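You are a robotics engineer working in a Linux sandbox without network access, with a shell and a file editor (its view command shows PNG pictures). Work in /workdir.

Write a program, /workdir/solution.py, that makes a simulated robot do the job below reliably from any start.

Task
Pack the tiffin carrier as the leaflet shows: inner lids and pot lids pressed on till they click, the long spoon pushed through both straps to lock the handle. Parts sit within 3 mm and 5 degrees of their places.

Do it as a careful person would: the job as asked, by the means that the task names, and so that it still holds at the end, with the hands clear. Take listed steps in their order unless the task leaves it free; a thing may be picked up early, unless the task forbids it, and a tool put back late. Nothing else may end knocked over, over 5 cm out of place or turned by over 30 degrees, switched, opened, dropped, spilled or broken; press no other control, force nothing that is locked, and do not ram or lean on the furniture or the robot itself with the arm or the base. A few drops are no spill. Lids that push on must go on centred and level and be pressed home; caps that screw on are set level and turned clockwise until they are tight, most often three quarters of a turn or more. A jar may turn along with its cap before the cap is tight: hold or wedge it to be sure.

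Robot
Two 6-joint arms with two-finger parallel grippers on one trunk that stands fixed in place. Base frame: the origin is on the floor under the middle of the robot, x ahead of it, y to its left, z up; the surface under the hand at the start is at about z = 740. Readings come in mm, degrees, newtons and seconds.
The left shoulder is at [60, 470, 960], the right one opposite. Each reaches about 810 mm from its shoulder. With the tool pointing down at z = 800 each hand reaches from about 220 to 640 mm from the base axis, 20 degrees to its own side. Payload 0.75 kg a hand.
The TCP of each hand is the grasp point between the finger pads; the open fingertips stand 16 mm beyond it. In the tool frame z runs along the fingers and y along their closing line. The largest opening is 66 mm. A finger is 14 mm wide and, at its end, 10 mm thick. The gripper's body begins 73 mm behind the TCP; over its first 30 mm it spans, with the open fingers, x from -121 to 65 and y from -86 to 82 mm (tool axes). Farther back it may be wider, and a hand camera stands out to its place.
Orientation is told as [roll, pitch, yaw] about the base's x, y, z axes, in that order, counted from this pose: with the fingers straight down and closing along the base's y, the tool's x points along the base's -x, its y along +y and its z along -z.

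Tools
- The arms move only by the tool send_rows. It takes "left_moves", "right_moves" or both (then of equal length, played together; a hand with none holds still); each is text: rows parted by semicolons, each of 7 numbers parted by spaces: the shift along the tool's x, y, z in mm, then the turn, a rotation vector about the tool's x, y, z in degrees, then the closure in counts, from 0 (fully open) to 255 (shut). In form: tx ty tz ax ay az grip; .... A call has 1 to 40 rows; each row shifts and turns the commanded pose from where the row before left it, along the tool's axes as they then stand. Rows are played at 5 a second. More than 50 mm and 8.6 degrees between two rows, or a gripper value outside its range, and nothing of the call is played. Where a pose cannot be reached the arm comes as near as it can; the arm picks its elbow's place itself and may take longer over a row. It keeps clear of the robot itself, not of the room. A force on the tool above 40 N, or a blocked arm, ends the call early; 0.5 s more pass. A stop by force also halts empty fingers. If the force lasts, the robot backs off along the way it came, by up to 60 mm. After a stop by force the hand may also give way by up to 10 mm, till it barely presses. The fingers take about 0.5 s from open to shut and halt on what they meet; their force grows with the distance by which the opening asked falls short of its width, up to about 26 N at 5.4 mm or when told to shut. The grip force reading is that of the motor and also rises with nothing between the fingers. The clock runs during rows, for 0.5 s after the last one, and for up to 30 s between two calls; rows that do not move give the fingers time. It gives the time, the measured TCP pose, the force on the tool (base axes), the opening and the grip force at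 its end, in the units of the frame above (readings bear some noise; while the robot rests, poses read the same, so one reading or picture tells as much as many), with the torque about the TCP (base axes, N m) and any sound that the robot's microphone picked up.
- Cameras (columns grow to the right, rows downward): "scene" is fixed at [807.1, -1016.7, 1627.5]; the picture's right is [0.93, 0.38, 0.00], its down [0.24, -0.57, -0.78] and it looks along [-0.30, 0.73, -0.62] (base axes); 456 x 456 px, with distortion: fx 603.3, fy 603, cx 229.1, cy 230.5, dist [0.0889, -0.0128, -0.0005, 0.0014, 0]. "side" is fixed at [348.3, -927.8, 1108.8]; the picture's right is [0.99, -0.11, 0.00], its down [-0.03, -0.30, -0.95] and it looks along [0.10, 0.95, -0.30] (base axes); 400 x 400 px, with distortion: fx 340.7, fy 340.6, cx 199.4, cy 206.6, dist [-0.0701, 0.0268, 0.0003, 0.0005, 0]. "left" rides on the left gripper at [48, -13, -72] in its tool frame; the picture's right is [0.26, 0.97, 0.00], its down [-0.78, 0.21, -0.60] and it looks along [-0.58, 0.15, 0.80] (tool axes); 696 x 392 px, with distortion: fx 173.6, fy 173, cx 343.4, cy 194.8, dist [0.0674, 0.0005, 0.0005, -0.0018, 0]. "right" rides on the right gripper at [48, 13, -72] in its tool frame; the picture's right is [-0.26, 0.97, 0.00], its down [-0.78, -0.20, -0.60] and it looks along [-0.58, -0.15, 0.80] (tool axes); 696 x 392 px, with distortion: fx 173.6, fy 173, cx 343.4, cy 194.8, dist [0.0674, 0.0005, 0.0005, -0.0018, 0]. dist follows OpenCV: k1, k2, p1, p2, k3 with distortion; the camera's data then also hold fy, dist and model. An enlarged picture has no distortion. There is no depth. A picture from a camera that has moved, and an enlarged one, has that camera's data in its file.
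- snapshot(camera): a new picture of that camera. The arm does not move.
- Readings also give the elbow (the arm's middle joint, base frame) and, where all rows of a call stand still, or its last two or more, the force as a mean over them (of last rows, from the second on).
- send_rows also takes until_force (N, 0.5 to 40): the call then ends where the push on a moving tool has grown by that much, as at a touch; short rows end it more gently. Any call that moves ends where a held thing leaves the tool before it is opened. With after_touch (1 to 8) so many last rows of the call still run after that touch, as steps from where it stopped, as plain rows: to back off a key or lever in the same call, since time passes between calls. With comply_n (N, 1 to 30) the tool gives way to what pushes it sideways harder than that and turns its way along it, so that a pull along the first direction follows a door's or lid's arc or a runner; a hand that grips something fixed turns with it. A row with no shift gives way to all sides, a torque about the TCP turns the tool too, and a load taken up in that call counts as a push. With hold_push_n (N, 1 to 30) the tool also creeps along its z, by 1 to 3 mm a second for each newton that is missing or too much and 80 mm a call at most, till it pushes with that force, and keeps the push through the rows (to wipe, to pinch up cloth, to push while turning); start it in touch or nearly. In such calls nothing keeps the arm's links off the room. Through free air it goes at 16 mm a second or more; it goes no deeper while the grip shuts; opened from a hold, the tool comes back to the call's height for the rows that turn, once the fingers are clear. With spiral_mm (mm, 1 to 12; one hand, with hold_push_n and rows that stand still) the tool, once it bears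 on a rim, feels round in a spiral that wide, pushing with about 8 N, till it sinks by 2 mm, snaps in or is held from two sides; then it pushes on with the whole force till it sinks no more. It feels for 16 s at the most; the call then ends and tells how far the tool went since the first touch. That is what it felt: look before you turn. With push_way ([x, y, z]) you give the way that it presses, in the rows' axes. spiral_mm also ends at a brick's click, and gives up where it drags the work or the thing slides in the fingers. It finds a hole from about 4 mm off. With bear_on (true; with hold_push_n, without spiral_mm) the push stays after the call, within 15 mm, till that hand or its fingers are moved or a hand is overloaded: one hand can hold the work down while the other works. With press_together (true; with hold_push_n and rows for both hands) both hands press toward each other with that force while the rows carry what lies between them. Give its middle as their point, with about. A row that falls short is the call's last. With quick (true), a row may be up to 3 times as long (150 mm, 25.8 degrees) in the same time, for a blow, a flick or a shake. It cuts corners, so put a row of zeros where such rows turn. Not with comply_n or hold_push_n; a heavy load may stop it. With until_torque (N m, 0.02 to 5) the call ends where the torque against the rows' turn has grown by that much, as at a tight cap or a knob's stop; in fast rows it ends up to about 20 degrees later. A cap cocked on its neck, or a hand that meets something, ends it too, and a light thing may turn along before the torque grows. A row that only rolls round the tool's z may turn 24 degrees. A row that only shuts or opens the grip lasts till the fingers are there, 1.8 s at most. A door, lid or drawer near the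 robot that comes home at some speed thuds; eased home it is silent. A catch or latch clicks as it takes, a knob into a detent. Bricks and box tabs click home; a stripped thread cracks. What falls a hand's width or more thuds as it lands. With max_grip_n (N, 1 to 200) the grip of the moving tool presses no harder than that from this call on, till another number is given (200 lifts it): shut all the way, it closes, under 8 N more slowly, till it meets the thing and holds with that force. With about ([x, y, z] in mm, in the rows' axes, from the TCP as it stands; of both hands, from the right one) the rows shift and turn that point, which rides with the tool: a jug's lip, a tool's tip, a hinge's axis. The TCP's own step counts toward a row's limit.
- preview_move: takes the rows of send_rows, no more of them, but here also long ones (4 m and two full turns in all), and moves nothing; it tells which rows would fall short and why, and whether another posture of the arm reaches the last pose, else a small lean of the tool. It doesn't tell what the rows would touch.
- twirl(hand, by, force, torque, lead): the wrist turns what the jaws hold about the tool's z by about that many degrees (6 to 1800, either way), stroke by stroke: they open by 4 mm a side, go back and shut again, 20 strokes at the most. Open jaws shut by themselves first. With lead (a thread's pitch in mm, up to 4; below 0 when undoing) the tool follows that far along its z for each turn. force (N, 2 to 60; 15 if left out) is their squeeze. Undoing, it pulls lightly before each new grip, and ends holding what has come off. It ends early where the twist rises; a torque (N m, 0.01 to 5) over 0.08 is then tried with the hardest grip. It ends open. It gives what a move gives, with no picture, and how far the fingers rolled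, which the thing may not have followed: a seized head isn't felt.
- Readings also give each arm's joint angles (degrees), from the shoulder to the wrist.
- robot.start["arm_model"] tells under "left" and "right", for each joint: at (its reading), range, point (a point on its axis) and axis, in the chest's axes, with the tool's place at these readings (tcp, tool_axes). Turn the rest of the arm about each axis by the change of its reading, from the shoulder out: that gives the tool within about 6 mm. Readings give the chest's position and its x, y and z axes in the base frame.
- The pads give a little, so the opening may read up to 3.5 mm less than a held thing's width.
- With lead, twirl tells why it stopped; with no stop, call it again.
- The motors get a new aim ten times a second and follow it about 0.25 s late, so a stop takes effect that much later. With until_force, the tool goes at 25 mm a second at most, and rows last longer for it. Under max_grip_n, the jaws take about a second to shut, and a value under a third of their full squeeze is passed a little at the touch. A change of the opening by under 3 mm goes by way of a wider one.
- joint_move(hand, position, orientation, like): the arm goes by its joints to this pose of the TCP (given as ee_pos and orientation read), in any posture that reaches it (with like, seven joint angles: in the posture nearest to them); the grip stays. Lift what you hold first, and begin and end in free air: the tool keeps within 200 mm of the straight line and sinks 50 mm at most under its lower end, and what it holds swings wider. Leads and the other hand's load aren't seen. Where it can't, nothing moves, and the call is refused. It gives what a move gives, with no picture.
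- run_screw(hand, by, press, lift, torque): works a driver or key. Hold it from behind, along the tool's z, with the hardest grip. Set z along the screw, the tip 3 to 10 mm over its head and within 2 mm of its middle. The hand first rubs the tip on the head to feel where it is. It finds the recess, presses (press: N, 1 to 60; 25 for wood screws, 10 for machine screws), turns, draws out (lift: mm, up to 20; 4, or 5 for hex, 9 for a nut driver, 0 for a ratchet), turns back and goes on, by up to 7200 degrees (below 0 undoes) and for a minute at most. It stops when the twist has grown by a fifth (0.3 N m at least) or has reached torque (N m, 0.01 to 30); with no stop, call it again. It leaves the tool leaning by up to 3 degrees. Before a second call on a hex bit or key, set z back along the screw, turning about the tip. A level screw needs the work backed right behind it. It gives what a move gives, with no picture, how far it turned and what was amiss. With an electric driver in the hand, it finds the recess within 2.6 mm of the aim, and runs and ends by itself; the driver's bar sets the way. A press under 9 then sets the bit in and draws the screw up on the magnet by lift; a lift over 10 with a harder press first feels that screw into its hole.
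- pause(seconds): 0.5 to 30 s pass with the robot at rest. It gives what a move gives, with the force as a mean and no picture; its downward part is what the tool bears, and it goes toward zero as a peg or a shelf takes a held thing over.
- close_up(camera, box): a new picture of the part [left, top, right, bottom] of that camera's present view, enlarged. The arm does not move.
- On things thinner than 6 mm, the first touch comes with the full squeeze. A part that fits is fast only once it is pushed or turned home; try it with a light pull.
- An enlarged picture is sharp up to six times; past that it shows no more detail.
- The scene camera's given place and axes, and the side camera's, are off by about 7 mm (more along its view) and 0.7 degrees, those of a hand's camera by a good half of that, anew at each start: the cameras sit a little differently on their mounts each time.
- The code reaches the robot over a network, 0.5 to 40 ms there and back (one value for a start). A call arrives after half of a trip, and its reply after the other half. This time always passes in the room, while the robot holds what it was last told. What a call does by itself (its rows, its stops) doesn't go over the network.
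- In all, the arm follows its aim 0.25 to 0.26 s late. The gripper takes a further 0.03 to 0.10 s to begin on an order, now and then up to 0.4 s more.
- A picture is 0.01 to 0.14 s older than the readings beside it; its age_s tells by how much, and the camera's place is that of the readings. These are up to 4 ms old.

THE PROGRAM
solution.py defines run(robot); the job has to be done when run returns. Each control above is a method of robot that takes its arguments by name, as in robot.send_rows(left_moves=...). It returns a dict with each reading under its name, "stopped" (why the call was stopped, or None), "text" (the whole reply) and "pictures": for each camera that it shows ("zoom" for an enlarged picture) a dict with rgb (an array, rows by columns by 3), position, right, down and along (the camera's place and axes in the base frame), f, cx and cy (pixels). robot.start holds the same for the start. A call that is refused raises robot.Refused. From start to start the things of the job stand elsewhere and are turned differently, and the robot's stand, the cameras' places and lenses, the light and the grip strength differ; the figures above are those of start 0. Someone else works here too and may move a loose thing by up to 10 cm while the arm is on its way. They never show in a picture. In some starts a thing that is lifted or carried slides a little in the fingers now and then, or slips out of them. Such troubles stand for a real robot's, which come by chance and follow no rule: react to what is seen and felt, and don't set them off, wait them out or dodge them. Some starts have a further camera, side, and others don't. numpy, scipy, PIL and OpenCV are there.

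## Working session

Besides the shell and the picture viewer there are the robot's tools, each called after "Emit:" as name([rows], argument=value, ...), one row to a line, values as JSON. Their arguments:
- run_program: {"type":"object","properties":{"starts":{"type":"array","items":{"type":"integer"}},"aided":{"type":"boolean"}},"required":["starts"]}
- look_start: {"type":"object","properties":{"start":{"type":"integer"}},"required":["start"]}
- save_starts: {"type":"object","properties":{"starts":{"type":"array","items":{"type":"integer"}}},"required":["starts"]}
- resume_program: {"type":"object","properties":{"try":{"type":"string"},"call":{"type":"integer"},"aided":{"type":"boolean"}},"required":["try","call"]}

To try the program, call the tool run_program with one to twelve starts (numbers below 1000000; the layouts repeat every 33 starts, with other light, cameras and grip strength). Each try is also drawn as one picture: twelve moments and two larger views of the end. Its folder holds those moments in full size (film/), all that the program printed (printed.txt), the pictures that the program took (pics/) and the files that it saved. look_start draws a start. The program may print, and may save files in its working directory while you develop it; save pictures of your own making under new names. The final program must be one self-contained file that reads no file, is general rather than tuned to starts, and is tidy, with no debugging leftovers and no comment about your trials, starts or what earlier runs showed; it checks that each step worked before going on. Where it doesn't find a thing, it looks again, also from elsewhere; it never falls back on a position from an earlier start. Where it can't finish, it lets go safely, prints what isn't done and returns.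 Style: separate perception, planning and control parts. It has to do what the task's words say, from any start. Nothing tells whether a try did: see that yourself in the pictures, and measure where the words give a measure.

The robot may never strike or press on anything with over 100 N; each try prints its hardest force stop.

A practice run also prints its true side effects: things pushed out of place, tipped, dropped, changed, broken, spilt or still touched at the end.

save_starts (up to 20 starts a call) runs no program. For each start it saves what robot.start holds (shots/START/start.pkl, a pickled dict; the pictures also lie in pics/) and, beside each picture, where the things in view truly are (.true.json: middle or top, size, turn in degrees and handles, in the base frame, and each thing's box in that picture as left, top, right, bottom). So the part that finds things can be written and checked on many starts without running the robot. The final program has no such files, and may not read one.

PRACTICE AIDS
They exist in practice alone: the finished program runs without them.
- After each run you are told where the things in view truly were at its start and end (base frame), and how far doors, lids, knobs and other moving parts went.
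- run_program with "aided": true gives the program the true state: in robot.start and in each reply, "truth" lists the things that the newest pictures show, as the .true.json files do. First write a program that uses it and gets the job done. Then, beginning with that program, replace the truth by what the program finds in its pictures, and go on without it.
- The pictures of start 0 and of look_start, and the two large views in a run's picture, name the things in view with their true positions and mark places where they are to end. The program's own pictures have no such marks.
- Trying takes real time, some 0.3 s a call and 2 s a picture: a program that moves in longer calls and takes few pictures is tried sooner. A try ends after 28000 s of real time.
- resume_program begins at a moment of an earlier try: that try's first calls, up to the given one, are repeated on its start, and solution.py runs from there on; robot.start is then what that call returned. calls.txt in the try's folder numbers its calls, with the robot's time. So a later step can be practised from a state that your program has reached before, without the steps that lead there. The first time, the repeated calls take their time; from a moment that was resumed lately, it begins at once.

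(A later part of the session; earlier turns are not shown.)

```bash
cd /workdir && cat src/d_finding.py
```

```text
# ======================================================================================
# Perception: finding the board and the things on it
# ======================================================================================

class Chart:
    """Views laid onto a level plane and merged, on a grid of x (rows) and y (columns)."""
    CELL = 2.0

    def __init__(self, views, low=(170, -640), high=(810, 640)):
        self.views, self.low = views, np.array(low, float)
        self.size = ((np.array(high) - low) / self.CELL).astype(int)
        self.grid = self.low + self.CELL * np.stack(np.indices(self.size), -1)

    def merge(self, z, measure):
        """The mean over the views of a measure of their colours, and how well each cell is seen."""
        total, weights = 0, 0
        plane = np.dstack([self.grid, np.full(self.size, z)]).astype(np.float32)
        for view in self.views:
            camera = view.camera()
            points = cv2.transform(plane, inv(camera)[:3])
            pixels = view.pixels(points).astype(np.float32)
            free = cv2.erode(cv2.remap(view.free(), pixels, None, cv2.INTER_NEAREST) * (points[..., 2] > 15), np.ones((5, 5)))
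            weight = free * (np.float32(camera[2, 3] - z) / np.sqrt(np.einsum("ijk,ijk->ij", points, points)))**3
            total, weights = total + weight * measure(view.colours(pixels)), weights + weight
        return total / (weights + 0.05), weights

    def edges(self, z):
        """Edges as complex numbers whose angle is twice that of their normal."""
        def doubled(lab):
            gx, gy = (cv2.Scharr(lab, cv2.CV_32F, *d) / 16 for d in ((0, 1), (1, 0)))
            square = ((gx + 1j * gy)**2).sum(2)
            return square / (np.abs(square) + 40)
        merged = self.merge(z, doubled)[0]
        return sum(k * cv2.GaussianBlur(part, (0, 0), 0.7) for k, part in ((1, merged.real), (1j, merged.imag)))

    def correlator(self, field):
        """A function that sums the field over weighted offsets, from every cell."""
        padded = [fft.next_fast_len(n + 110) for n in self.size]
        spectrum = fft.fft2(field.astype(np.complex64), padded)

        def correlate(offsets, weights):
            kernel = np.zeros(padded, np.complex64)
            np.add.at(kernel, tuple((offsets / self.CELL).round().astype(int).T), weights)
            return fft.ifft2(spectrum * fft.fft2(kernel).conj()).real[:self.size[0], :self.size[1]]
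        return correlate


def guess_board(views):
    """The pose of the board's top, roughly: the oblong that is blue inside and not around."""
    chart = Chart(views)
    blue, _ = chart.merge(BOARD_TOP, lambda lab: np.tanh(-(lab[..., 2] + 4) / 4))
    correlate, offsets = chart.correlator(blue), box(np.arange(-450, 451, 4), np.arange(-195, 196, 4), [0])[:, :2]
    beyond = (np.abs(offsets) - BOARD_HALF).max(1)
    best = []
    for yaw in rad(np.arange(-110, -69, 2.5)):
        score = correlate(offsets @ turn("z", -yaw)[:2, :2], np.select([beyond < -40, beyond < 0], [0.3, 1], -1))
        best.append((score.max(), yaw, chart.grid.reshape(-1, 2)[score.argmax()]))
    _, yaw, middle = max(best, key=lambda found: found[0])
    return shift(*middle, BOARD_TOP) @ turn("z", yaw)


def single(shape, start, spread, held=False):
    return Target([(shape, np.eye(4))], start, spread, held, pivot=(0, 0, shape.height / 2))


def calibrate(views):
    """Fits the arms' models to the fingers and the board; returns the board."""
    models = list({view.model.side: view.model for view in views}.values())
    fit(views, [Fingers()], unknowns=models, widths=(25, 12, 5, 2.5), search=False)
    board = single(SHAPES["board"], guess_board(views), [30, 30, 0, 0, 0, 2])
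    fit(views, [board, Fingers()], unknowns=[board, *models], widths=(35, 20, 10, 5, 2.5, 1.5), search=False)
    return board


def best_views(views, target, count):
    """The views that show most of a target, most finely."""
    def worth(view):
        points = target.edges(view, [])[:, :3]
        steepness = -unit(points) @ view.camera()[2, :3]
        return (view.f / norm(points, axis=1) * steepness**2).sum()
    return sorted(views, key=worth)[::-1][:count]


def beyond_board(board, place):
    """How far a place lies beyond the board's nearest edge, and the way outwards."""
    local = apply(inv(board), [place[0], place[1], BOARD_TOP])[:2]
    beyond = np.abs(local) - BOARD_HALF
    k = beyond.argmax()
    return beyond[k], board[:3, k] * np.sign(local[k])


def resting_poses(shape, board, place, yaw, level):
    """How a thing whose outline at that level is at a place may lie: on the board, its edge or the table."""
    beyond, out = beyond_board(board, place)
    flat = shift(*place, BOARD_TOP) @ turn("z", yaw)
    foot = shape.cloud[shape.cloud[:, 2] <= 4]
    reach = (foot @ flat[:3, :3].T @ out).max()
    poses = [flat] * int(beyond < 8) + [shift(z=TABLE_TOP - BOARD_TOP) @ flat] * int(beyond > reach - 8)
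    if -6 < beyond < reach + 8:
        tilt = np.arctan2(BOARD_TOP - TABLE_TOP, reach + max(beyond - 0.3 * level, 0))
        tilted = at(twist(np.r_[0, 0, 0, tilt * np.cross([0, 0, 1], out)]) @ flat, flat[:3, 3])
        poses.append(shift(*-level * np.sin(tilt) * out) @ shift(z=reach * np.sin(tilt) + TABLE_TOP - BOARD_TOP) @ tilted)
    return poses


def surface(views, target, points, others=()):
    """The median colour (Lab) of some points of a target, and how grainy it is there."""
    samples = []
    for view in views:
        seen = apply(target.in_camera(view), points)
        bodies = [body for other in others for body in other.bodies(view)]
        pixels = view.pixels(seen[view.shows(seen, bodies)])[None]
        if pixels.shape[1] > len(points) / 2:
            beside = [view.colours(pixels + step)[0, :, 0] for step in ([2, 0], [-2, 0], [0, 2], [0, -2])]
            colours = view.colours(pixels)[0]
            samples.append(np.median(np.c_[colours, np.abs(colours[:, 0] - np.mean(beside, 0))], axis=0))
    return np.median(samples, axis=0) if samples else np.zeros(4)


@dataclass
class Sought:
    """How many of a kind there are, the level of their outline, and where their colour is taken."""
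    count: int
    level: float
    spots: list
    fits: callable = lambda *colours: True


SOUGHT = {
    "tier": Sought(4, 53, [rings((8, 38), (16, 38), (24, 38))]),
    "carrier lid": Sought(1, 5, [rings((7, LID_HEIGHT)), rings((38, 10))], lambda knob, dome: knob[0] < 0.7 * dome[0]),
    "inner lid": Sought(2, 1, [rings((4, 17)), rings((25, 2), (40, 2))],
                        lambda knob, disc: knob[0] > 0.7 * disc[0] > 35 and norm(disc[1:3]) < 25),
    "frame": Sought(1, 2, []),
    "pot lid": Sought(2, 5, [rings((14, 6))], lambda disc: disc[1] < -12),
    "pot": Sought(2, 24, [rings((5, 17), (10, 17))], lambda filling: filling[2] > 8 and filling[1] > -12),
    "rest": Sought(1, 4, [box(span(-40, 40), [-12, 12], [4])], lambda wood: wood[1] > 3),
    "spoon": Sought(1, 0, [rings((6, -3)) + [SPOON_BOWL, 0, 0]], lambda bowl: bowl[0] > 40),
    "handle": Sought(1, 2, [box(span(-25, 25), [0], [HANDLE_GRIP]), box([-55, 55], span(-12, 12), [3])],
                     lambda grip, plate: grip[0] < min(50, 0.8 * plate[0])),
}
SPOON_LIFTS = 18.0, 4.0


@dataclass
class Sighting:
    pose: np.ndarray
    agreement: float
    colours: list


class Finder:
    """Looks for things in a set of views."""

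    def __init__(self, views, board, low=(200, -600), high=(790, 600)):
        self.views, self.board, self.chart = views, board, Chart(views, low, high)
        self.on_edges = lru_cache(maxsize=None)(lambda z: self.chart.correlator(self.chart.edges(z)))

    def outline_peaks(self, shape, level, z, taken, count):
        """The places and yaws at which a shape's outline best lies on the chart's edges."""
        rows = silhouette(shape.edges, shift(z=-1e4))
        rows = rows[np.abs(rows[:, 2] + 1e4 - level) < 7]
        points, normals = rows[:, :2], unit(rows[:, 4:2:-1] * [1, -1])
        round_one = np.ptp(norm(points, axis=1)) < 3
        yaws = [0.0] if round_one else np.arange(0, 2 * np.pi / shape.turns, 5 / shape.radius)
        scores = np.array([self.on_edges(z)(points @ R.T, (normals @ R.T @ [1, 1j])**2 / len(points))
                           for R in turn("z", yaws)[:, :2, :2]])
        score, peaks = scores.max(0), []
        for thing in taken:
            score[norm(self.chart.grid - thing.place[:2], axis=2) < 0.8 * thing.shape.cloud[:, 1].max()] = 0
        for _ in range(count):
            cell = np.unravel_index(score.argmax(), score.shape)
            peaks.append((score[cell], self.chart.grid[cell], yaws[scores[(slice(None), *cell)].argmax()]))
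            score[norm(self.chart.grid - self.chart.grid[cell], axis=2) < 20] = 0
        return peaks

    def examine(self, kind, start, others):
        """Fits a thing near a pose; returns a sighting if it has the right colours."""
        shape, sought = SHAPES[kind], SOUGHT[kind]
        lean = 1 if beyond_board(self.board, start[:3, 3])[0] < -8 else 4
        target = single(shape, start, [3, 3, lean, lean, lean, 10 if kind == "frame" else 3 * (shape.turns > 0)])
        views = best_views(self.views, target, 6)
        fit(views, [target], others)
        colours = [surface(views, target, spot, others) for spot in sought.spots]
        return Sighting(target.pose(), target.agreement * (target.seen > 40 and sought.fits(*colours)), colours)

    def find(self, kind, count, known):
        """Sightings of up to so many things of a kind beside the known ones, the surest first."""
        shape, level = SHAPES[kind], SOUGHT[kind].level
        taken = [thing for thing in known if (kind, thing.kind) != ("spoon", "rest")]
        others = [single(thing.shape, thing.pose, np.zeros(6)) for thing in known]
        peaks, tried, sightings = [], [], []
        for lift in SPOON_LIFTS if kind == "spoon" else (0, -7):
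            peaks += [(*peak, max(lift, 0)) for peak in self.outline_peaks(shape, level, BOARD_TOP + level + lift, taken, count + 6)]
        for score, place, yaw, lift in sorted(peaks, key=lambda peak: -peak[0]):
            if any(norm(place - other) < 10 for other in tried) or beyond_board(self.board, place)[0] > 70:
                continue
            if score < 0.12 or sum(s.agreement > 0.8 for s in sightings) >= count:
                break
            tried.append(place)
            spins = np.arange(6) * np.pi / 6 if kind == "frame" else [0]
            sightings.append(max((self.examine(kind, shift(z=lift) @ T @ turn("z", spin), others) for spin in spins
                                  for T in resting_poses(shape, self.board, place, yaw, level)), key=lambda s: s.agreement))
            sightings[-1].score=score
        self.all=sightings
        found = []
        for sighting in sorted(sightings, key=lambda s: -s.agreement):
            if sighting.agreement > 0.55 and all(norm((sighting.pose - s.pose)[:2, 3]) > 1.5 * shape.radius for s in found):
                found.append(sighting)
        return found[:count]


FILLINGS = {
    "tier": [("rasam tier", lambda c: c[1] - 0.3 * c[2]), ("dal tier", lambda c: c[2]),
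             ("rice tier", lambda c: c[3]), ("empty tier", lambda c: 0)],
    "pot": [("cashew pot", lambda c: c[0] - 1.5 * c[1] + 3 * c[3]), ("spice pot", lambda c: 0)],
}


def named(kind, sightings, known):
    """Things of the sightings; tiers and pots are told apart by what they hold: red, yellow, grainy or pale."""
    left, things = list(sightings), []
    for name, likeness in FILLINGS.get(kind, ()):
        if all(thing.name != name for thing in known):
            things.append(Thing(name, kind, left.pop(np.argmax([likeness(s.colours[0]) for s in left])).pose))
    return things + [Thing(kind, kind, sighting.pose) for sighting in left]


def follow(views, parts, start, spread, others, held=False, pivot=(0, 0, 0)):
    """The pose near a start at which the parts show in the views, or None; a second try looks farther."""
    for scales in ((1,), (2.5, 1)):
        T = start
        for scale in scales:
            target = Target(parts, T, scale * np.array(spread, float), held, pivot)
            fit(views, [target], others)
            T = target.pose()
        if target.seen >= 20 and target.agreement > 0.6:
            return T
    return None


class Table:
    """What is known of the board and the things. The carrier is the frame with all that is packed."""

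    def __init__(self, board):
        self.board, self.things = board, []

    def called(self, name):
        return next(thing for thing in self.things if thing.name == name)

    @property
    def frame(self):
        return self.called("frame")

    def blockers(self, *apart):
        return [single(thing.shape, thing.pose, np.zeros(6)) for thing in self.things if thing not in apart]

    def take_stock(self, views):
        """Finds all that is not packed anew; returns the kinds of which some were not found."""
        finder, missing = Finder(views, self.board), []
        known = [thing for thing in self.things if thing.packed]
        if known and self.see_carrier(views) is None and not self.search_carrier(finder):
            missing.append("frame")
        for kind, sought in SOUGHT.items():
            count = sought.count - sum(thing.kind == kind for thing in known)
            sightings = finder.find(kind, count, known) if count else []
            if len(sightings) == count:
                known += named(kind, sightings, known)
            else:
                missing.append(kind)
        self.things = known
        if "frame" not in missing and not self.frame.packed:
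            flip = self.frame.pose[:3, 0] @ (SHOULDER["right"] - self.frame.place) < 0
            self.frame.pose, self.frame.packed = upright(self.frame.pose) @ turn("z", np.pi * flip), True
        return missing

    def refine(self, views):
        """Fits the arms' models again, together with all the things."""
        models = list({view.model.side: view.model for view in views}.values())
        targets = [single(thing.shape, thing.pose, [2, 2, 0.5, 0.5, 0.5, 1]) for thing in self.things]
        board = single(SHAPES["board"], self.board, [3, 3, 0, 0, 0, 0.5])
        fit(views, [*targets, board, Fingers()], unknowns=[*targets, board, *models], widths=(2.5, 1.5), search=False)
        self.board = board.pose()
        for thing, target in zip(self.things, targets):
            thing.pose = target.pose()

    def move_carrier(self, T):
        change = T @ inv(self.frame.pose)
        for thing in self.things:
            if thing.packed:
                thing.pose = change @ thing.pose

    def carrier_parts(self, *apart):
        return [(thing.shape, inv(self.frame.pose) @ thing.pose) for thing in self.things if thing.packed and thing not in apart]

    def see_carrier(self, views, *apart, held=(), spread=(3, 3, 2, 0.4, 0.4, 1.5)):
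        """Brings the carrier's pose up to date, as this hand sees it; returns it, or None."""
        parts = self.carrier_parts(*apart)
        top = max(part[2, 3] + shape.height * (shape is not SHAPES["frame"]) for shape, part in parts)
        others = [*held, *self.blockers(*(thing for thing in self.things if thing.packed and thing not in apart))]
        start = at(upright(self.frame.pose), [*apply(self.frame.pose, top * UP)[:2], BOARD_TOP])
        T = follow(views, parts, start, spread, others, pivot=top * UP)
        if T is not None:
            self.move_carrier(T)
        return T

    def search_carrier(self, finder):
        """Looks for the carrier all over the board, by its topmost rim."""
        parts = self.carrier_parts()
        shape, part = max((p for p in parts if p[0] in (SHAPES["frame"], SHAPES["tier"])), key=lambda p: p[1][2, 3])
        level = SOUGHT["tier" if shape is SHAPES["tier"] else "frame"].level
        for _, place, _ in finder.outline_peaks(shape, level, BOARD_TOP + part[2, 3] + level, [], 5):
            for swing in rad([0, 20, -20, 40, -40]):
                start = shift(*place, BOARD_TOP) @ turn("z", yaw_of(self.frame.pose) + swing)
                T = follow(finder.views, parts, start, [3, 3, 1, 0.3, 0.3, 6], [])
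                if T is not None:
                    self.move_carrier(T)
                    return True
        return False

    def see(self, views, thing, spread, held=()):
        """Brings a thing's pose up to date; tells whether it showed where it should be."""
        T = follow(views, [(thing.shape, np.eye(4))], thing.pose, np.array(spread) * [1, 1, 1, 1, 1, thing.shape.turns > 0],
                   [*held, *self.blockers(thing)], pivot=thing.shape.height * UP / 2)
        if T is not None:
            thing.pose = T
        return T is not None

    def gone(self, view, near, reach):
        """The loose things near a place that are well in a view but do not show."""
        gone = []
        for thing in self.things:
            if not thing.packed and norm((thing.place - near)[:2]) < reach + thing.shape.radius:
                target = single(thing.shape, thing.pose, [2.5, 2.5, 1.5, 1, 1, 1])
                fit([view], [target], self.blockers(thing))
                if target.seen > 0.6 * len(silhouette(thing.shape.edges, target.in_camera(view))) and target.agreement < 0.35:
                    gone.append(thing)
        return gone
```

```bash
cd /workdir && cat src/e_planning.py src/f_control.py
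```

```text
# ======================================================================================
# Planning
# ======================================================================================

JOINT_LOW = rad([-120, -95, 36, -120, 18, -163])
JOINT_HIGH = rad([120, 67, 165, 120, 118, 163])
AMPLE, ROUTE_ROOM = 14.0, 24.0
CRUISE = BOARD_TOP + 42
UNREACHABLE = -99.0


def joint_margin(side, poses):
    """How far inside their limits the joints stay, in degrees."""
    q = inverse(side, poses)
    return deg(np.minimum(q - JOINT_LOW, JOINT_HIGH - q)).min(-1)


def nearest_to_hulls(poses, cloud, hulls, limit):
    """For each pose of the hulls, the distance to the cloud, up to a limit."""
    nearest = np.full(len(poses), limit)
    corners = np.concatenate([hull.corners for hull in hulls])
    low, high = corners.min(0) - limit, corners.max(0) + limit
    middles = poses[:, :3, :3] @ ((low + high) / 2) + poses[:, :3, 3]
    reach = norm(high - low) / 2
    cloud = cloud[((cloud > middles.min(0) - reach) & (cloud < middles.max(0) + reach)).all(1)]
    local = (cloud.astype(np.float32) - poses[:, None, :3, 3].astype(np.float32)) @ poses[:, :3, :3].astype(np.float32)
    which, index = np.nonzero(((local > low) & (local < high)).all(2))
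    if len(which):
        np.minimum.at(nearest, which, np.min([hull.distance(local[which, index]) for hull in hulls], axis=0))
    return nearest


def least(poses, hulls, way=(0, 0, 1)):
    """For each pose of the hulls, their least coordinate along a way."""
    corners = np.concatenate([hull.corners for hull in hulls])
    return (np.array(way) @ poses[:, :3, :3] @ corners.T).min(1) + poses[:, :3, 3] @ way


def surroundings(board):
    """Points that fence off the leaflet behind the board, the basin beside it and the robot's stand."""
    length, depth = BOARD_HALF
    behind = box(span(-length - 40, length + 40, 14), [depth + 28], span(-10, 270, 14))
    behind[:, 1] += 0.4 * (behind[:, 2] + 10)
    beside = box(span(-length - 160, -length - 25, 14), span(-depth, depth + 100, 14), [75])
    return np.r_[apply(board, np.r_[behind, beside]), box([110, 150], span(-600, 600, 20), [833])]


class Room:
    """Answers how much room a hand, and what it holds, has among the things."""

    def __init__(self, things, board, touched=None):
        self.cloud = np.concatenate([thing.cloud() for thing in things if thing is not touched] + [surroundings(board)])
        self.all = self.cloud if touched is None else np.concatenate([self.cloud, touched.cloud()])
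        self.tall = self.cloud[self.cloud[:, 2] > BOARD_TOP + 80][::3]
        self.wall = max(board[1, 3] + BOARD_HALF[0] + 215, SHOULDER["left"][1] + 95)

    def for_hand(self, side, poses, opening, limit=AMPLE, slack=0.0):
        """Clearance at each pose; the fingers may touch the thing that is to be touched."""
        room = np.full(len(poses), UNREACHABLE)
        ok = joint_margin(side, poses) > -slack
        if ok.any():
            T, fingers, body = poses[ok], finger_hulls(round(opening)), body_hulls(side)
            room[ok] = np.min([nearest_to_hulls(T, self.cloud, fingers, limit), nearest_to_hulls(T, self.all, body, limit),
                               least(T, body) - BOARD_TOP, least(T, fingers) - TABLE_TOP,
                               least(T, body, (0, -1, 0)) + self.wall, self.for_forearm(side, T)], axis=0)
        return room

    def for_forearm(self, side, poses):
        wrist, elbow = wrist_of(poses)[:, None], elbow_of(side, inverse(side, poses))[:, None]
        f = np.clip(((self.tall - wrist) * (elbow - wrist)).sum(2) / FOREARM**2, 0, 1)
        nearest = norm(self.tall - wrist - f[..., None] * (elbow - wrist), axis=2).min(1)
        return np.minimum(nearest, self.wall - np.maximum(wrist, elbow)[:, 0, 1]) - 45

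    def for_thing(self, shape, poses, limit=AMPLE):
        return nearest_to_hulls(poses, self.cloud, shape.hulls, limit)


def merit(side, room, poses):
    """Rates ways (last axis) by their least clearance and by how easy they are on the arm."""
    q = inverse(side, poses)
    strain = np.maximum(0, 62 - deg(q[..., 2])).max(-1) / 8 + np.maximum(0, 35 - deg(q[..., 4])).max(-1) / 8
    tightest = room.min(-1)
    return np.where(tightest > -1, 6 * np.log(np.maximum(tightest, -1) + 1.3) - strain - 0.4 * q[..., -1, 5]**2, UNREACHABLE)


BACK_OFF, LIFT, ENTRY = 80.0, 60.0, 130.0
FROM_ABOVE = np.outer([LIFT + 10, 40, 20, 0], [0, 0, 1])


def entry_ways(step, frame):
    """The ways of a thing to its seat, as shifts from the seat in the base frame."""
    if step.kind == "spoon":
        return [np.outer([175, 130, 80, 40, 0], frame[:3, 0])]
    if step.kind == "handle":
        return [np.outer([STRAP_TOP + 28 - step.seat[2, 3], 25, 0], [0, 0, 1])]
    rise = {"tier": 20, "carrier lid": 18, "inner lid": 38, "pot": 64, "pot lid": 44}[step.kind]
    rise = max(rise, 70 - step.seat[2, 3])
    return [np.r_[np.outer([ENTRY, 95, 60, 30, 0], sign * frame[:3, 1]) + [0, 0, rise],
                  np.outer([rise * 0.6, rise * 0.3, 0], [0, 0, 1])] for sign in (-1, 1)]


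def shifted(poses, way):
    """Each pose moved by each shift of a way, or of a way of its own."""
    out = np.repeat(poses[:, None], len(way), axis=1)
    out[..., :3, 3] += way
    return out


@dataclass
class Options:
    """A hand's poses for each turn of a thing, with their ratings and the ways that lead to them."""
    poses: np.ndarray
    ratings: np.ndarray
    ways: np.ndarray


def pick_options(room, side, lying_at, shape, grasp):
    """Options to take a thing from the table: in along the fingers, and out upwards."""
    grasped = lying_at @ shape.symmetries() @ grasp.pose
    ways = -np.array([BACK_OFF, 45, 20, 0])[:, None] * grasped[:, None, :3, 2]
    poses = np.concatenate([shifted(grasped, FROM_ABOVE[:2]), shifted(grasped, ways)], axis=1)
    clearance = room.for_hand(side, poses.reshape(-1, 4, 4), grasp.open_to).reshape(poses.shape[:2])
    return Options(grasped, merit(side, clearance, poses), ways)


def place_options(room, side, seat, shape, hold, opening, ways):
    """Options to bring a thing to a seat; the hold is the tool's pose in the thing's axes."""
    seated = seat @ shape.symmetries(72 if shape is SHAPES["pot"] else 24) @ hold
    ratings = []
    for way in ways:
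        poses = shifted(seated, way)
        clearance = room.for_hand(side, poses.reshape(-1, 4, 4), opening).reshape(poses.shape[:2])
        crowding = AMPLE - room.for_thing(shape, shifted(seat[None], way[:1])[0])[0]
        ratings.append(merit(side, clearance, poses) - crowding / 2)
    return Options(seated, np.max(ratings, axis=0), np.array(ways)[np.argmax(ratings, axis=0)])


@dataclass
class Plan:
    """Takes a thing to a seat with one hand; `pick` and `place` are the tool's poses."""
    rating: float = UNREACHABLE
    side: str = None
    grasp: Grasp = None
    pick: np.ndarray = None
    pick_way: np.ndarray = None
    place: np.ndarray = None
    place_way: np.ndarray = None


def best_plan(picks, places):
    """The best match of pick options, keyed by (side, grasp), with the options that `places` gives for these."""
    best = Plan()
    for (side, grasp), pick in picks.items():
        if pick.ratings.max() > UNREACHABLE / 2:
            place = places(side, grasp)
            swing = np.abs(inverse(side, pick.poses)[:, None, 5] - inverse(side, place.poses)[None, :, 5])
            weaker, stronger = (f(pick.ratings[:, None], place.ratings) for f in (np.minimum, np.maximum))
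            total = np.where(weaker > UNREACHABLE / 2, 1.2 * weaker + 0.8 * stronger - grasp.cost - 0.5 * swing, UNREACHABLE)
            i, j = np.unravel_index(total.argmax(), total.shape)
            if total[i, j] > best.rating:
                best = Plan(total[i, j], side, grasp, pick.poses[i], pick.ways[i], place.poses[j], place.ways[j])
    return best


class Planner:
    """Plans the transfers of one thing among the others as they lie."""

    def __init__(self, things, board, thing):
        self.others, self.board, self.thing = [other for other in things if other is not thing], board, thing
        self.room = Room(things, board, thing)
        self.holds = list(itertools.product(SHOULDER, thing.shape.grasps))

    def picks(self, lying_at):
        thing = replace(self.thing, pose=lying_at)
        room = Room(self.others + [thing], self.board, thing)
        return {(side, grasp): pick_options(room, side, lying_at, thing.shape, grasp) for side, grasp in self.holds}

    def picks_in_carrier(self, ways):
        return {(side, grasp): place_options(self.room, side, self.thing.pose, self.thing.shape, grasp.pose,
                                             grasp.free_at + 3, ways) for side, grasp in self.holds}

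    def places(self, seat, ways):
        @lru_cache(maxsize=None)
        def options(side, grasp):
            return place_options(self.room, side, seat, self.thing.shape, grasp.pose, grasp.free_at, ways)
        return options

    def free_spots(self, near, count):
        """Poses on the board with room around them, spread out and close to a place."""
        half = BOARD_HALF - self.thing.shape.radius - 12
        spots = apply(self.board, box(span(-half[0], half[0], 12), span(-half[1], half[1], 12), [0]))
        clutter = cKDTree(np.concatenate([other.cloud()[:, :2] for other in self.others]))
        gaps = clutter.query(spots[:, :2])[0] - self.thing.shape.radius
        for other in self.others:
            gaps[norm((spots - other.place)[:, :2], axis=1) < other.shape.cloud[:, 1].max()] = 0
        worth, chosen = np.where(gaps > 12, 4 * np.minimum(gaps, 35) - norm(spots - near, axis=1), -np.inf), []
        while len(chosen) < count and np.isfinite(worth.max()):
            chosen.append(spots[worth.argmax()])
            worth[norm(spots - chosen[-1], axis=1) < 55] = -np.inf
        return [shift(*spot) @ turn("z", yaw_of(self.thing.pose)) for spot in chosen]

    def relay(self, later, onward, near):
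        """The best stop on the board: the rating of the two transfers, the first one's plan, and the spot.

        `later` is the planner for the second transfer, and `onward` gives its place options.
        """
        picks, best = self.picks(self.thing.pose), (UNREACHABLE, Plan(), None)
        for spot in self.free_spots(near, 12):
            first = best_plan(picks, self.places(spot, [FROM_ABOVE]))
            if first.rating > best[0]:
                rating = min(first.rating, best_plan(later.picks(spot), onward).rating)
                best = max(best, (rating, first, spot), key=lambda found: found[0])
        return best


class Router:
    """Finds a clear way between two tool poses by growing two trees of moves towards each other.

    An empty hand moves by its joints. A `load` (a shape and its pose in the tool's axes) is kept
    level: the hand only shifts and turns about the vertical.
    """

    def __init__(self, room, side, A, B, opening, load=None):
        self.room, self.side, self.opening, self.load = room, side, opening, load
        self.random = np.random.default_rng(0)
        if load is None:
            self.scale = np.array([500, 500, 400, 200, 200, 100.0])
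            self.ends = inverse(side, np.array([A, B])) * self.scale
            self.low, self.high = JOINT_LOW * self.scale, JOINT_HIGH * self.scale
        else:
            x, y, z, w = Rotation.from_matrix(B[:3, :3] @ A[:3, :3].T).as_quat()
            change = inverse(side, B) - inverse(side, A)
            expected = change[0] - change[5] - 0.5 * change[3]
            swing = expected + wrap(2 * np.arctan2(z, w) - expected)
            self.attitudes = A, turn("z", -swing) @ B
            self.ends = np.array([[*A[:3, 3], 0, 0], [*B[:3, 3], 120 * swing, 30]])
            self.low = self.ends.min(0) - [150, 150, 0, 120, 0]
            self.high = self.ends.max(0) + [100, 150, 150, 120, 0]
        self.end_rooms = self.clearance(self.poses(self.ends))

    def poses(self, states):
        if self.load is None:
            return forward(self.side, states / self.scale)
        T = turn("z", states[:, 3] / 120) @ blend(*self.attitudes, states[:, 4] / 30)
        T[:, :3, 3] = states[:, :3]
        return T

    def clearance(self, poses):
        rooms = [self.room.for_hand(self.side, poses, self.opening, ROUTE_ROOM, slack=2.0), poses[:, 2, 3] - CRUISE - FINGERTIP]
        if self.load is not None:
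            shape, carried = self.load[0], poses @ self.load[1]
            rooms += [self.room.for_thing(shape, carried, ROUTE_ROOM), least(carried, shape.hulls) - CRUISE]
        return np.min(rooms, axis=0)

    def stretch(self, a, b):
        """The states from a towards b, as far as they are clear, and whether they reach b."""
        states = np.linspace(a, b, int(norm(b - a) / 16) + 2)
        away = norm(states[:, None] - self.ends, axis=2)
        needed = np.minimum(ROUTE_ROOM, (self.end_rooms + 0.12 * away).min(1)) - 2
        for i in range(1, len(states), 10):
            blocked = self.clearance(self.poses(states[i:i + 10])) < needed[i:i + 10]
            if blocked.any():
                return states[:i + blocked.argmax()], False
        return states, True

    def search(self):
        trees = [[[end]] for end in self.ends]
        for attempt in range(400):
            near = self.ends[0] + self.random.random() * (self.ends[1] - self.ends[0])
            aim = near + self.random.normal(size=len(near)) * min(60 + 4 * attempt, 250)
            aim = self.ends[1] if attempt == 0 else np.clip(aim, self.low, self.high)
            branches = {}
            for k in (attempt % 2, 1 - attempt % 2):
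                branch = min(trees[k], key=lambda path: norm(path[-1] - aim))
                states, arrived = self.stretch(branch[-1], aim)
                aim = states[-1] if arrived else states[max(len(states) - 2, 0)]
                branches[k] = branch + [aim]
                trees[k].append(branches[k])
            if arrived:
                return branches[0] + branches[1][::-1][1:]
        return None

    def shorten(self, path):
        for _ in range(30 * (len(path) > 2)):
            along = np.r_[0, np.cumsum(norm(np.diff(path, axis=0), axis=1) + 1e-6)]
            cut = np.sort(np.clip(self.random.uniform(-0.15, 1.15, 2), 0, 1)) * along[-1]
            a, b = (np.array([np.interp(s, along, c) for c in np.transpose(path)]) for s in cut)
            if ((along > cut[0]) & (along < cut[1])).any() and self.stretch(a, b)[1]:
                path = ([p for p, s in zip(path, along) if s < cut[0]] + [a, b]
                        + [p for p, s in zip(path, along) if s > cut[1]])
        return path

    def route(self):
        """The tool's poses along the way, or None if there is none."""
        path = self.search() if self.end_rooms.min() > UNREACHABLE else None
        if path is None:
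            return None
        path = self.shorten(path)
        return self.poses(np.concatenate([np.linspace(a, b, int(norm(b - a) / 10) + 2)[1:]
                                          for a, b in zip(path[:-1], path[1:])]))


# ======================================================================================
# Control: one arm
# ======================================================================================

class Mishap(Exception):
    """Something did not go as planned."""


class Link:
    """The robot, with its newest readings and the sounds since they were last cleared."""

    def __init__(self, robot):
        self.robot, self.readings, self.sounds = robot, robot.start, ""

    def play(self, side, rows):
        try:
            self.readings = self.robot.send_rows(**{side + "_moves": ";".join(rows)})
        except self.robot.Refused as refusal:
            raise Mishap(f"a move was refused ({refusal})")
        self.sounds += str(self.readings.get("heard") or "")
        return self.readings["stopped"]

    def picture(self, side, box):
        return self.robot.close_up(camera=side, box=[int(edge) for edge in box])["pictures"]["zoom"]

    def tool(self, side):
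        attitude = Rotation.from_euler("xyz", self.readings[side + "_orientation"], degrees=True).as_matrix()
        return pose(attitude @ DOWN[:3, :3], self.readings[side + "_ee_pos"])


def paced(keys, speed):
    """One pose a row along a path, at no more than `speed` mm a row, and slowly at its ends and corners."""
    poses = densify(keys, 1.0, rad(0.3))
    steps = np.diff(poses[:, :3, 3], axis=0)
    turns = np.arccos(np.clip((np.einsum("nij,nij->n", poses[1:, :3, :3], poses[:-1, :3, :3]) - 1) / 2, -1, 1))
    lengths = np.maximum(np.maximum(norm(steps, axis=1), 280 * turns), 1e-6)
    along = np.r_[0, np.cumsum(lengths)]
    limits = np.full(len(along), float(speed))
    limits[[0, -1]] = min(4, speed)
    real = np.nonzero(norm(steps, axis=1) > 0.05)[0]
    kinks = norm(np.diff(unit(steps[real]), axis=0), axis=1)
    limits[real[1:]] = np.clip(6 / (kinks + 1e-6), min(4, speed), speed)
    speeds = np.sqrt((limits**2 + 14 * np.abs(along[:, None] - along)).min(1))
    times = np.r_[0, np.cumsum(2 * lengths / (speeds[1:] + speeds[:-1]))]
    count = max(1, int(np.ceil(times[-1] - 0.01)))
    return poses[np.minimum(np.searchsorted(times, np.arange(1, count + 1) * times[-1] / count - 1e-9), len(times) - 1)]


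class Arm:
    """Moves one hand to true poses, making up for its soft joints' sag and play, and takes its pictures."""
    PLAY = rad([0.15, 0.7, 0.45, 0.15, 0.2, 0.15])
    STIFFNESS = deg([2000, 4500, 2300, 900, 1200, 300])

    def __init__(self, link, side):
        self.link, self.side, self.lens = link, side, link.robot.start["pictures"][side]
        self.model = ArmModel(side, inv(link.tool(side)) @ camera_pose(self.lens))
        self.command, self.sag, self.lead, self.closure = self.joints, np.zeros(6), np.zeros(6), 0
        self.aimed = self.joints

    @property
    def joints(self):
        return inverse(self.side, self.link.tool(self.side))

    @property
    def pose(self):
        return self.model.tool(self.joints)

    @property
    def width(self):
        return self.link.readings[self.side + "_grip_width"]

    def send(self, commands):
        poses = forward(self.side, np.array([self.command, *commands]))
        steps = [untwist(inv(A) @ B) for A, B in zip(poses[:-1], poses[1:])]
        rows = [" ".join(f"{v:.4f}" for v in (*step[:3], *deg(step[3:]))) + f" {self.closure}" for step in steps]
        for first in range(0, len(rows), 40):
            stopped = self.link.play(self.side, rows[first:first + 40])
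            if stopped:
                self.command = self.aimed = self.joints
                raise Mishap(stopped)
            self.command = commands[min(first + 40, len(rows)) - 1]

    def drive(self, path):
        """Runs through joint angles, leading each joint by its play in the way that it turns."""
        commands = []
        for q in path:
            change = q - self.aimed
            self.lead = self.lead + np.clip(np.abs(change) / rad(0.12), 0, 1) * (np.sign(change) * self.PLAY - self.lead)
            self.aimed = q
            commands.append(q + self.lead + self.sag)
        self.send(commands)

    def move(self, *poses, speed=32):
        """Moves through free air, and learns from where the hand ends how the joints sag."""
        self.aimed = begun = self.joints
        self.lead = np.clip(self.command - begun - self.sag, -self.PLAY, self.PLAY)
        self.sag = self.command - begun - self.lead
        self.drive(self.model.joints(paced([self.pose, *poses], speed)))
        turned = np.abs(self.joints - begun)
        gain = np.select([turned > rad(3), turned > rad(0.15)], [0.8, 0.4], 0.25)
        self.sag = self.sag + gain * (self.aimed - self.joints)

    def glide(self, goal, way, distances):
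        """Closes in on a pose by short moves, each of which mends the sideways error of the last."""
        for distance in distances:
            self.move(shift(*way * distance) @ goal, speed=4)

    def bear(self, goals, force, point):
        """Goes through poses while in touch with something, bearing on a point with a force (N)."""
        q = self.model.joints(goals[0])
        give = force @ jacobian(self.side, q, point) / self.STIFFNESS
        path = [self.aimed]
        for aim in self.model.joints(np.array(goals)) + give:
            size = norm(forward(self.side, aim)[:3, 3] - forward(self.side, path[-1])[:3, 3])
            path += list(np.linspace(path[-1], aim, int(size / 2.5) + 2)[1:])
        self.drive(path[1:])

    def grip(self, opening):
        self.closure = int(round(np.interp(opening, [0, 10, 17, 33, 49, 66], [255, 220, 190, 128, 64, 0])))
        self.send([self.command])

    def snap(self, points=None):
        """A picture, enlarged on some points as far as they allow."""
        size = np.array(self.lens["rgb"].shape[1::-1])
        low, high = np.zeros(2), size
        if points is not None:
            seen = apply(inv(self.pose @ self.model.mount()), points)
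            seen = seen[(seen[:, 2] > 20) & (np.abs(seen[:, :2]) < [1.7, 1.05] * seen[:, 2:]).all(1)]
            if len(seen):
                lens = np.array([[self.lens["f"], 0, self.lens["cx"]], [0, self.lens["fy"], self.lens["cy"]], [0, 0, 1]])
                pixels = cv2.projectPoints(seen, np.zeros(3), np.zeros(3), lens, np.array(self.lens["dist"], float))[0][:, 0]
                half = size / 2 * np.clip(((np.ptp(pixels, axis=0) + 26) / size).max(), 0.25, 1)
                middle = np.clip((pixels.min(0) + pixels.max(0)) / 2, half, size - half)
                low, high = middle - half, middle + half
        return self.link.picture(self.side, [*low, *high])

    def look(self, points=None):
        return View(self.snap(points), self.model, max(self.width, 0))
```

```bash
cd /workdir && cat src/g_job.py
```

```text
# ======================================================================================
# Control: the job
# ======================================================================================

# The right hand's x, y, z, heading, tilt and lean (degrees); the left hand mirrors them.
PARKED = (280, -450, 1080, 0, 0, 0)
LOOKOUTS = [(300, -400, 1060, 0, 10, 0), (430, -430, 1060, 75, 20, 0), (520, -330, 1060, 60, 10, -15),
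            (420, -170, 1060, 70, 25, 0), (330, -150, 1060, 0, 25, 0), (400, -200, 1060, -60, 0, 0),
            (500, -380, 1060, -40, 0, 20), (270, -330, 1080, 20, 0, -15)]
WIDE_OPEN = 66.0
GOOD_PLAN, ROOMY_PICK = 15.0, 8.0
ATTEMPTS = 7


def lookout(side, x, y, z, heading, tilt, lean):
    mirror = 1 if side == "right" else -1
    return shift(x, mirror * y, z) @ tool(*rad([mirror * heading, tilt, mirror * lean]))


class Hold:
    """A thing in a hand; `inside` is its pose in the tool's axes."""

    def __init__(self, arm, thing, grasp):
        self.arm, self.thing, self.grasp = arm, thing, grasp
        self.inside = inv(arm.pose) @ thing.pose

    @property
    def firm(self):
        return max(0.8, self.grasp.width - 5) < self.arm.width < self.grasp.width + 3.5

    @property
    def pose(self):
        return self.arm.pose @ self.inside

    def blocker(self):
        return single(self.thing.shape, self.inside, np.zeros(6), held=True)

    def check(self):
        if not self.firm:
            raise Mishap(f"the {self.thing.name} is not in the fingers")

    def see(self, views, table, degrees=2.0):
        """Brings the pose in the hand up to date; tells whether the thing showed."""
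        shape = self.thing.shape
        spread = [1.5, 1.5, 1.5, degrees, degrees, degrees * (shape.turns > 0) / 2]
        inside = follow(views, [(shape, np.eye(4))], self.inside, spread, table.blockers(self.thing), True, self.grasp.pose[:3, 3])
        self.inside = self.inside if inside is None else inside
        return inside is not None

    def aim(self, seat, planned):
        """The tool's pose that has the thing on a seat, turned as in a planned pose of the tool."""
        turned = planned @ self.inside
        if self.thing.shape.turns:
            goal = min(seat @ self.thing.shape.symmetries(), key=lambda T: separation(T, turned)[1])
        else:
            goal = at(levelled(turned, seat), seat[:3, 3])
        return goal @ inv(self.inside)


class Job:
    def __init__(self, robot):
        self.link = Link(robot)
        self.arms = {side: Arm(self.link, side) for side in SHOULDER}
        self.steps, self.done = leaflet(), 0
        self.table = self.hold = self.begun = None
        self.way_out = {side: [] for side in SHOULDER}

    # ---- getting about ----

    def room(self):
        return Room([thing for thing in self.table.things if not (self.hold and thing is self.hold.thing)], self.table.board)

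    def leave(self, arm):
        """Takes a hand back along the way by which it came close to something."""
        poses, self.way_out[arm.side] = self.way_out[arm.side], []
        if poses:
            arm.move(*poses, speed=12)

    def travel(self, arm, goal):
        self.leave(arm)
        load = (self.hold.thing.shape, self.hold.inside) if self.hold and self.hold.arm is arm else None
        poses = Router(self.room(), arm.side, arm.pose, goal, max(arm.width, 0), load).route()
        if poses is None:
            raise Mishap(f"there is no clear way for the {arm.side} hand")
        arm.move(*poses, speed=24 if load else 34)

    def park(self, arm):
        parked = lookout(arm.side, *PARKED)
        self.leave(arm)
        if separation(arm.pose, parked)[0] > 30:
            if arm.pose[2, 3] > 1040 and lean_of(arm.pose @ DOWN) < rad(35):
                arm.move(parked)
            else:
                self.travel(arm, parked)

    def take_hand(self, side):
        for arm in self.arms.values():
            if arm.side != side:
                self.park(arm)
        return self.arms[side]

    # ---- looking round ----

    def look_round(self, variant):
        """Pictures from high above the table; each variant takes them from other places."""
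        views, aside = [], np.array([(0, 0, 0, 0, 0, 0), (-25, 40, 0, 20, 0, 0), (15, -35, 0, -20, 5, 0)][variant % 3])
        for side in self.arms:
            arm, pictures, mounts = self.take_hand(side), [], []
            self.park(arm)
            arm.grip(WIDE_OPEN)
            for place in LOOKOUTS:
                arm.move(lookout(side, *(place + aside)))
                pictures.append(arm.snap())
                mounts.append(untwist(inv(self.link.tool(side) @ arm.model.told_mount) @ camera_pose(pictures[-1])))
            if self.table is None:
                arm.model.told_mount = arm.model.told_mount @ twist(np.median(mounts, axis=0))
            views += [View(picture, arm.model, WIDE_OPEN) for picture in pictures]
        return views

    def survey(self):
        """Finds everything, looking again from elsewhere while something is missing."""
        views, first = [], self.table is None
        for variant in range(3):
            views = views[-2 * len(LOOKOUTS):] + self.look_round(variant)
            if first:
                board = calibrate(views)
                self.table = Table(board.pose())
            missing = ["board"] if first and board.agreement < 0.55 else self.table.take_stock(views)
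            if not missing:
                break
        if first and "board" not in missing:
            self.table.refine(views)
        return missing

    # ---- planning the next transfer ----

    def thing_for(self, step, things):
        """Of like things, the one nearest to the frame goes first."""
        fitting = [t for t in things if not t.packed and t.name in (step.name, step.kind)]
        return min(fitting, key=lambda thing: norm(thing.place - self.table.frame.place), default=None)

    def seat(self, step):
        nominal = self.table.frame.pose @ step.seat
        below = [thing for thing in self.table.things if thing.packed and thing.name == step.onto]
        return shift(*(below[0].place - nominal[:3, 3]) * [1, 1, 0]) @ nominal if below else nominal

    def onward(self, planner, step):
        return planner.places(self.seat(step), entry_ways(step, self.table.frame.pose))

    def make_way(self):
        """Moves a thing that the growing stack would put out of reach to a free spot."""
        things = [replace(thing) for thing in self.table.things]
        for step in self.steps[self.done:]:
            foreseen = self.thing_for(step, things)
            if foreseen is None:
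                continue
            if step is not self.steps[self.done] and norm((foreseen.place - self.table.frame.place)[:2]) < 260:
                later = Planner(things, self.table.board, foreseen)
                if max(pick.ratings.max() for pick in later.picks(foreseen.pose).values()) < ROOMY_PICK:
                    thing = self.table.things[things.index(foreseen)]
                    planner = Planner(self.table.things, self.table.board, thing)
                    rating, plan, spot = planner.relay(later, self.onward(later, step), self.table.frame.place)
                    if rating > GOOD_PLAN:
                        return self.relay(thing, plan, spot)
            foreseen.pose, foreseen.packed = self.seat(step), True

    def attempt(self, step):
        """Brings the step's thing one transfer nearer to its seat; tells whether it sits there."""
        thing = self.begun or self.thing_for(step, self.table.things)
        if thing is None:
            raise Mishap(f"the {step.name} was not found")
        planner = Planner(self.table.things, self.table.board, thing)
        ways, onward = entry_ways(step, self.table.frame.pose), self.onward(planner, step)
        plan = best_plan(planner.picks_in_carrier(ways) if thing.packed else planner.picks(thing.pose), onward)
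        if plan.rating < GOOD_PLAN and not thing.packed:
            rating, first, spot = planner.relay(planner, onward, self.table.frame.place)
            if rating > plan.rating + 4:
                self.relay(thing, first, spot)
                return False
        if plan.side is None:
            raise Mishap(f"no hand can bring the {step.name} to its place")
        self.pick(thing, plan)
        self.insert(step, plan)
        return self.inspect(step, self.arms[plan.side])

    # ---- taking and putting down ----

    def pick(self, thing, plan):
        arm, grasp = self.take_hand(plan.side), plan.grasp
        held_as, way = inv(thing.pose) @ plan.pick, plan.pick_way
        self.leave(arm)
        arm.grip(grasp.free_at + 3 if thing.packed else grasp.open_to)
        self.travel(arm, shift(*way[0]) @ plan.pick)
        if self.table.gone(arm.look(), thing.place, 150):
            raise Mishap("something has been moved")
        lean = 0.5 if lean_of(thing.pose) < rad(2) else 3.0
        back, views = unit(way[-2]), []
        for shifts in (way[:1], [*(w for w in way[1:-1] if norm(w) > 32), 30 * back]):
            poses = shifted((thing.pose @ held_as)[None], np.array(shifts))[0]
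            self.way_out[arm.side] = list(poses[::-1]) + self.way_out[arm.side]
            if views:
                arm.move(*poses, speed=10)
            views.append(arm.look(thing.cloud()))
            if not self.table.see(views, thing, [4, 4, 2, lean, lean, 2]) and (len(views) > 1 or not thing.packed):
                raise Mishap(f"the {thing.name} is not where it was")
        arm.glide(thing.pose @ held_as, back, (22, 14, 8, 4, 0))
        arm.grip(0)
        self.hold = Hold(arm, thing, grasp)
        self.hold.check()
        if not thing.packed:
            self.lift()
        thing.packed = False

    def lift(self):
        hold, arm = self.hold, self.hold.arm
        begun = arm.pose
        self.way_out[arm.side] = [shift(z=LIFT + 10) @ begun]
        for height, speed in ((14, 4), (LIFT + 10, 9)):
            arm.move(shift(z=height) @ begun, speed=speed)
            hold.check()
        self.way_out[arm.side] = []
        hold.see([arm.look(apply(hold.pose, hold.thing.shape.cloud))], self.table, degrees=4.0)

    def carry(self, seat, ways, plan):
        """Carries the held thing to the start of a way to its seat; returns the tool's pose there and the way."""
        hold, arm = self.hold, self.hold.arm
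        options = place_options(self.room(), arm.side, seat, hold.thing.shape, inv(hold.inside), hold.grasp.free_at, ways)
        best = np.argmax(options.ratings - 0.5 * np.abs(inverse(arm.side, options.poses)[:, 5] - arm.joints[5]))
        place, way = options.poses[best], options.ways[best]
        if options.ratings[best] < UNREACHABLE / 2:
            place, way = hold.aim(seat, plan.place), plan.place_way
        self.travel(arm, shift(*way[0]) @ place)
        hold.check()
        return place, way

    def release(self):
        hold, self.hold = self.hold, None
        hold.arm.grip(hold.grasp.free_at)
        return hold.thing

    def put_down(self, spot, plan):
        hold, arm = self.hold, self.hold.arm
        place, way = self.carry(spot, [FROM_ABOVE], plan)
        self.way_out[arm.side] = [arm.pose]
        hold.see([arm.look(apply(hold.pose, hold.thing.shape.cloud))], self.table)
        place = hold.aim(spot, place)
        arm.move(shift(z=12) @ place, speed=10)
        arm.glide(place, UP, (8, 4))
        arm.bear([place], -5 * UP, spot[:3, 3])
        hold.thing.pose = at(levelled(hold.pose, spot), [*hold.pose[:2, 3], spot[2, 3]])
        self.release()
        self.leave(arm)

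    def relay(self, thing, plan, spot):
        self.pick(thing, plan)
        self.put_down(spot, plan)

    # ---- packing ----

    def align(self, step, place):
        """Looks at the held thing and the carrier; returns the tool's pose that seats the thing."""
        hold, arm, table = self.hold, self.hold.arm, self.table
        hold.check()
        cloud = hold.thing.shape.cloud
        views = [arm.look(), arm.look(np.r_[apply(hold.pose, cloud), apply(self.seat(step), cloud)])]
        hold.see(views, table)
        hold.thing.pose = hold.pose
        if table.see_carrier(views, held=[hold.blocker()]) is None:
            raise Mishap("the carrier is not where it was")
        if step.onto:
            table.see(views, table.called(step.onto), [1, 1, 0.2, 0.2, 0.2, 0])
        return hold.aim(self.seat(step), place)

    def insert(self, step, plan):
        arm, thing = self.hold.arm, self.hold.thing
        if thing is self.begun:
            place, way = self.hold.aim(self.seat(step), plan.pick), plan.pick_way
        else:
            place, way = self.carry(self.seat(step), entry_ways(step, self.table.frame.pose), plan)
            place = self.align(step, place)
        if step.kind == "spoon":
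            self.thread(step, place, way)
        else:
            self.lower(step, place, way)
        thing.pose, thing.packed, self.begun = self.hold.pose, True, thing
        self.release()

    def lower(self, step, place, way):
        """Brings the held thing in between the straps, over its seat and down onto it."""
        arm, thing = self.hold.arm, self.hold.thing
        inward = [w for w in way if w[2] == way[0][2]]
        catch = STRAP_TOP - step.seat[2, 3] if step.kind == "handle" else 5.0
        if thing is not self.begun and len(inward) > 1:
            near = 0.35 * inward[0] + 0.65 * inward[-1]
            self.way_out[arm.side] = [arm.pose]
            arm.move(shift(*near) @ place, speed=12)
            place = self.align(step, place)
            self.way_out[arm.side] = list(shifted(place[None], [inward[-1], inward[0]])[0])
            arm.move(shift(*near) @ place)
            arm.move(shift(*inward[-1]) @ place, speed=4)
        self.way_out[arm.side] = list(shifted(place[None], [inward[-1], inward[0]])[0])
        if thing is self.begun:
            arm.move(shift(z=catch + 11) @ arm.pose, speed=4)
        arm.move(shift(z=catch + 11) @ place, speed=6)
        place = self.align(step, place)
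        self.link.sounds = ""
        arm.glide(place, UP, catch + np.array([8, 5, 2]))
        if step.kind == "handle":
            self.feel_in(shift(z=catch - 4) @ place, 0.0, 2.0, sweep=self.table.frame.pose[:3, 0])
        if not thing.clicked:
            self.feel_in(place, 5.0, 1.5)
        if step.clicks and not thing.clicked:
            self.press_home(place)
        if step.kind == "pot lid" and thing.clicked:
            self.centre_pot(step, place)

    def feel_in(self, place, force, slack, sweep=None):
        """Bears down lightly; while the thing stays too high, it is moved about till it drops in."""
        arm, point = self.hold.arm, (place @ self.hold.inside)[:3, 3]
        arm.bear([place], -force * UP, point)
        for radius in (1.5, 3.0, 4.0):
            if arm.pose[2, 3] - place[2, 3] < slack or "snap" in self.link.sounds:
                break
            offsets = ring(radius, 0, 8) if sweep is None else np.outer([radius, -radius], sweep)
            arm.bear([*shifted(place[None], offsets)[0], place], -force * UP, point)

    def press_home(self, place):
        """Presses ever harder on the held lid till it clicks."""
        arm, point = self.hold.arm, (place @ self.hold.inside)[:3, 3]
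        for force in (9, 13, 17, 21, 25, 29):
            if "snap" in self.link.sounds:
                break
            arm.bear([place], -force * UP, point)
        arm.bear([place], -2 * UP, point)
        self.hold.thing.clicked = "snap" in self.link.sounds

    def centre_pot(self, step, place):
        pass

    def thread(self, step, place, way):
        """Pushes the spoon through the straps, aiming anew before each hole."""
        arm, back = self.hold.arm, unit(way[0])
        self.way_out[arm.side] = [shift(*way[0]) @ place]
        for distances in ((165, 160, 156), (153, 150, 147), (143, 138, 130, 90, 45, 32), (29, 26, 23), (19, 14, 8)):
            if self.hold.thing is not self.begun or distances[-1] < 10:
                arm.glide(place, back, distances)
                place = self.align(step, place)
        arm.glide(shift(z=-1.5) @ place, back, (4, 0))
        self.way_out[arm.side] = [shift(z=LIFT) @ place]

    def inspect(self, step, arm):
        """Looks at the thing that was let go; tells whether it sits as it should."""
        thing, table, views = self.begun, self.table, []
        up, out = self.way_out[arm.side][0], self.way_out[arm.side][-1]
        for goal in (up, blend(up, out, [0.5])[0]):
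            arm.move(goal, speed=8)
            views += [arm.look(), arm.look(thing.cloud())]
        self.way_out[arm.side] = [out]
        held = [single(thing.shape, thing.pose, np.zeros(6))]
        if table.see_carrier(views, thing, held=held) is None or not table.see(views, thing, [3, 3, 2, 2, 2, 2]):
            raise Mishap(f"the {step.name} does not show on the carrier")
        seat = table.frame.pose @ step.seat
        off = inv(seat) @ thing.pose
        self.off = off
        sits = norm(off[:2, 3]) < 2.3 and abs(off[2, 3]) < 2.3 and (lean_of(off) < rad(2.5) or step.kind == "spoon")
        if step.clicks:
            sits = thing.clicked and (sits or step.kind == "inner lid")
        if sits:
            thing.pose = at(levelled(thing.pose, seat), apply(seat, off[:3, 3] * [1, 1, 0]))
        return sits

    # ---- setbacks and the whole ----

    def let_go(self):
        """Puts down what is still held, and takes the hands out of the way."""
        if self.hold and not self.hold.firm:
            self.release()
        if self.hold:
            hold = self.hold
            self.leave(hold.arm)
            hold.thing.pose, self.begun = hold.pose, None
            planner = Planner(self.table.things, self.table.board, hold.thing)
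            here = {(hold.arm.side, hold.grasp): Options(hold.arm.pose[None], np.zeros(1), [None])}
            plan, spot = max(((best_plan(here, planner.places(spot, [FROM_ABOVE])), spot)
                              for spot in planner.free_spots(hold.pose[:3, 3], 12)), key=lambda found: found[0].rating)
            self.put_down(spot, plan)
        for arm in self.arms.values():
            self.park(arm)

    def pack(self, step):
        lost = False
        for _ in range(ATTEMPTS):
            try:
                if lost:
                    self.let_go()
                    self.survey()
                    lost = False
                if self.begun is None:
                    self.make_way()
                if self.attempt(step):
                    self.begun = None
                    return True
            except Mishap as mishap:
                print(f"{step.name}: {mishap}")
                lost = True
        return False

    def run(self):
        for arm in self.arms.values():
            arm.move(at(arm.pose, [*arm.pose[:2, 3], 1075]), lookout(arm.side, *PARKED))
        missing = self.survey()
        if {"board", "frame"} & set(missing):
            print("Not found:", ", ".join(missing))
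            return
        while self.done < len(self.steps) and self.pack(self.steps[self.done]):
            self.done += 1
        self.let_go()


def run(robot):
    job = Job(robot)
    try:
        job.run()
    except Mishap as mishap:
        print(mishap)
    left = [step.name for step in job.steps[job.done:]]
    print("Not packed: " + ", ".join(left) if left else "The carrier is packed.")
```

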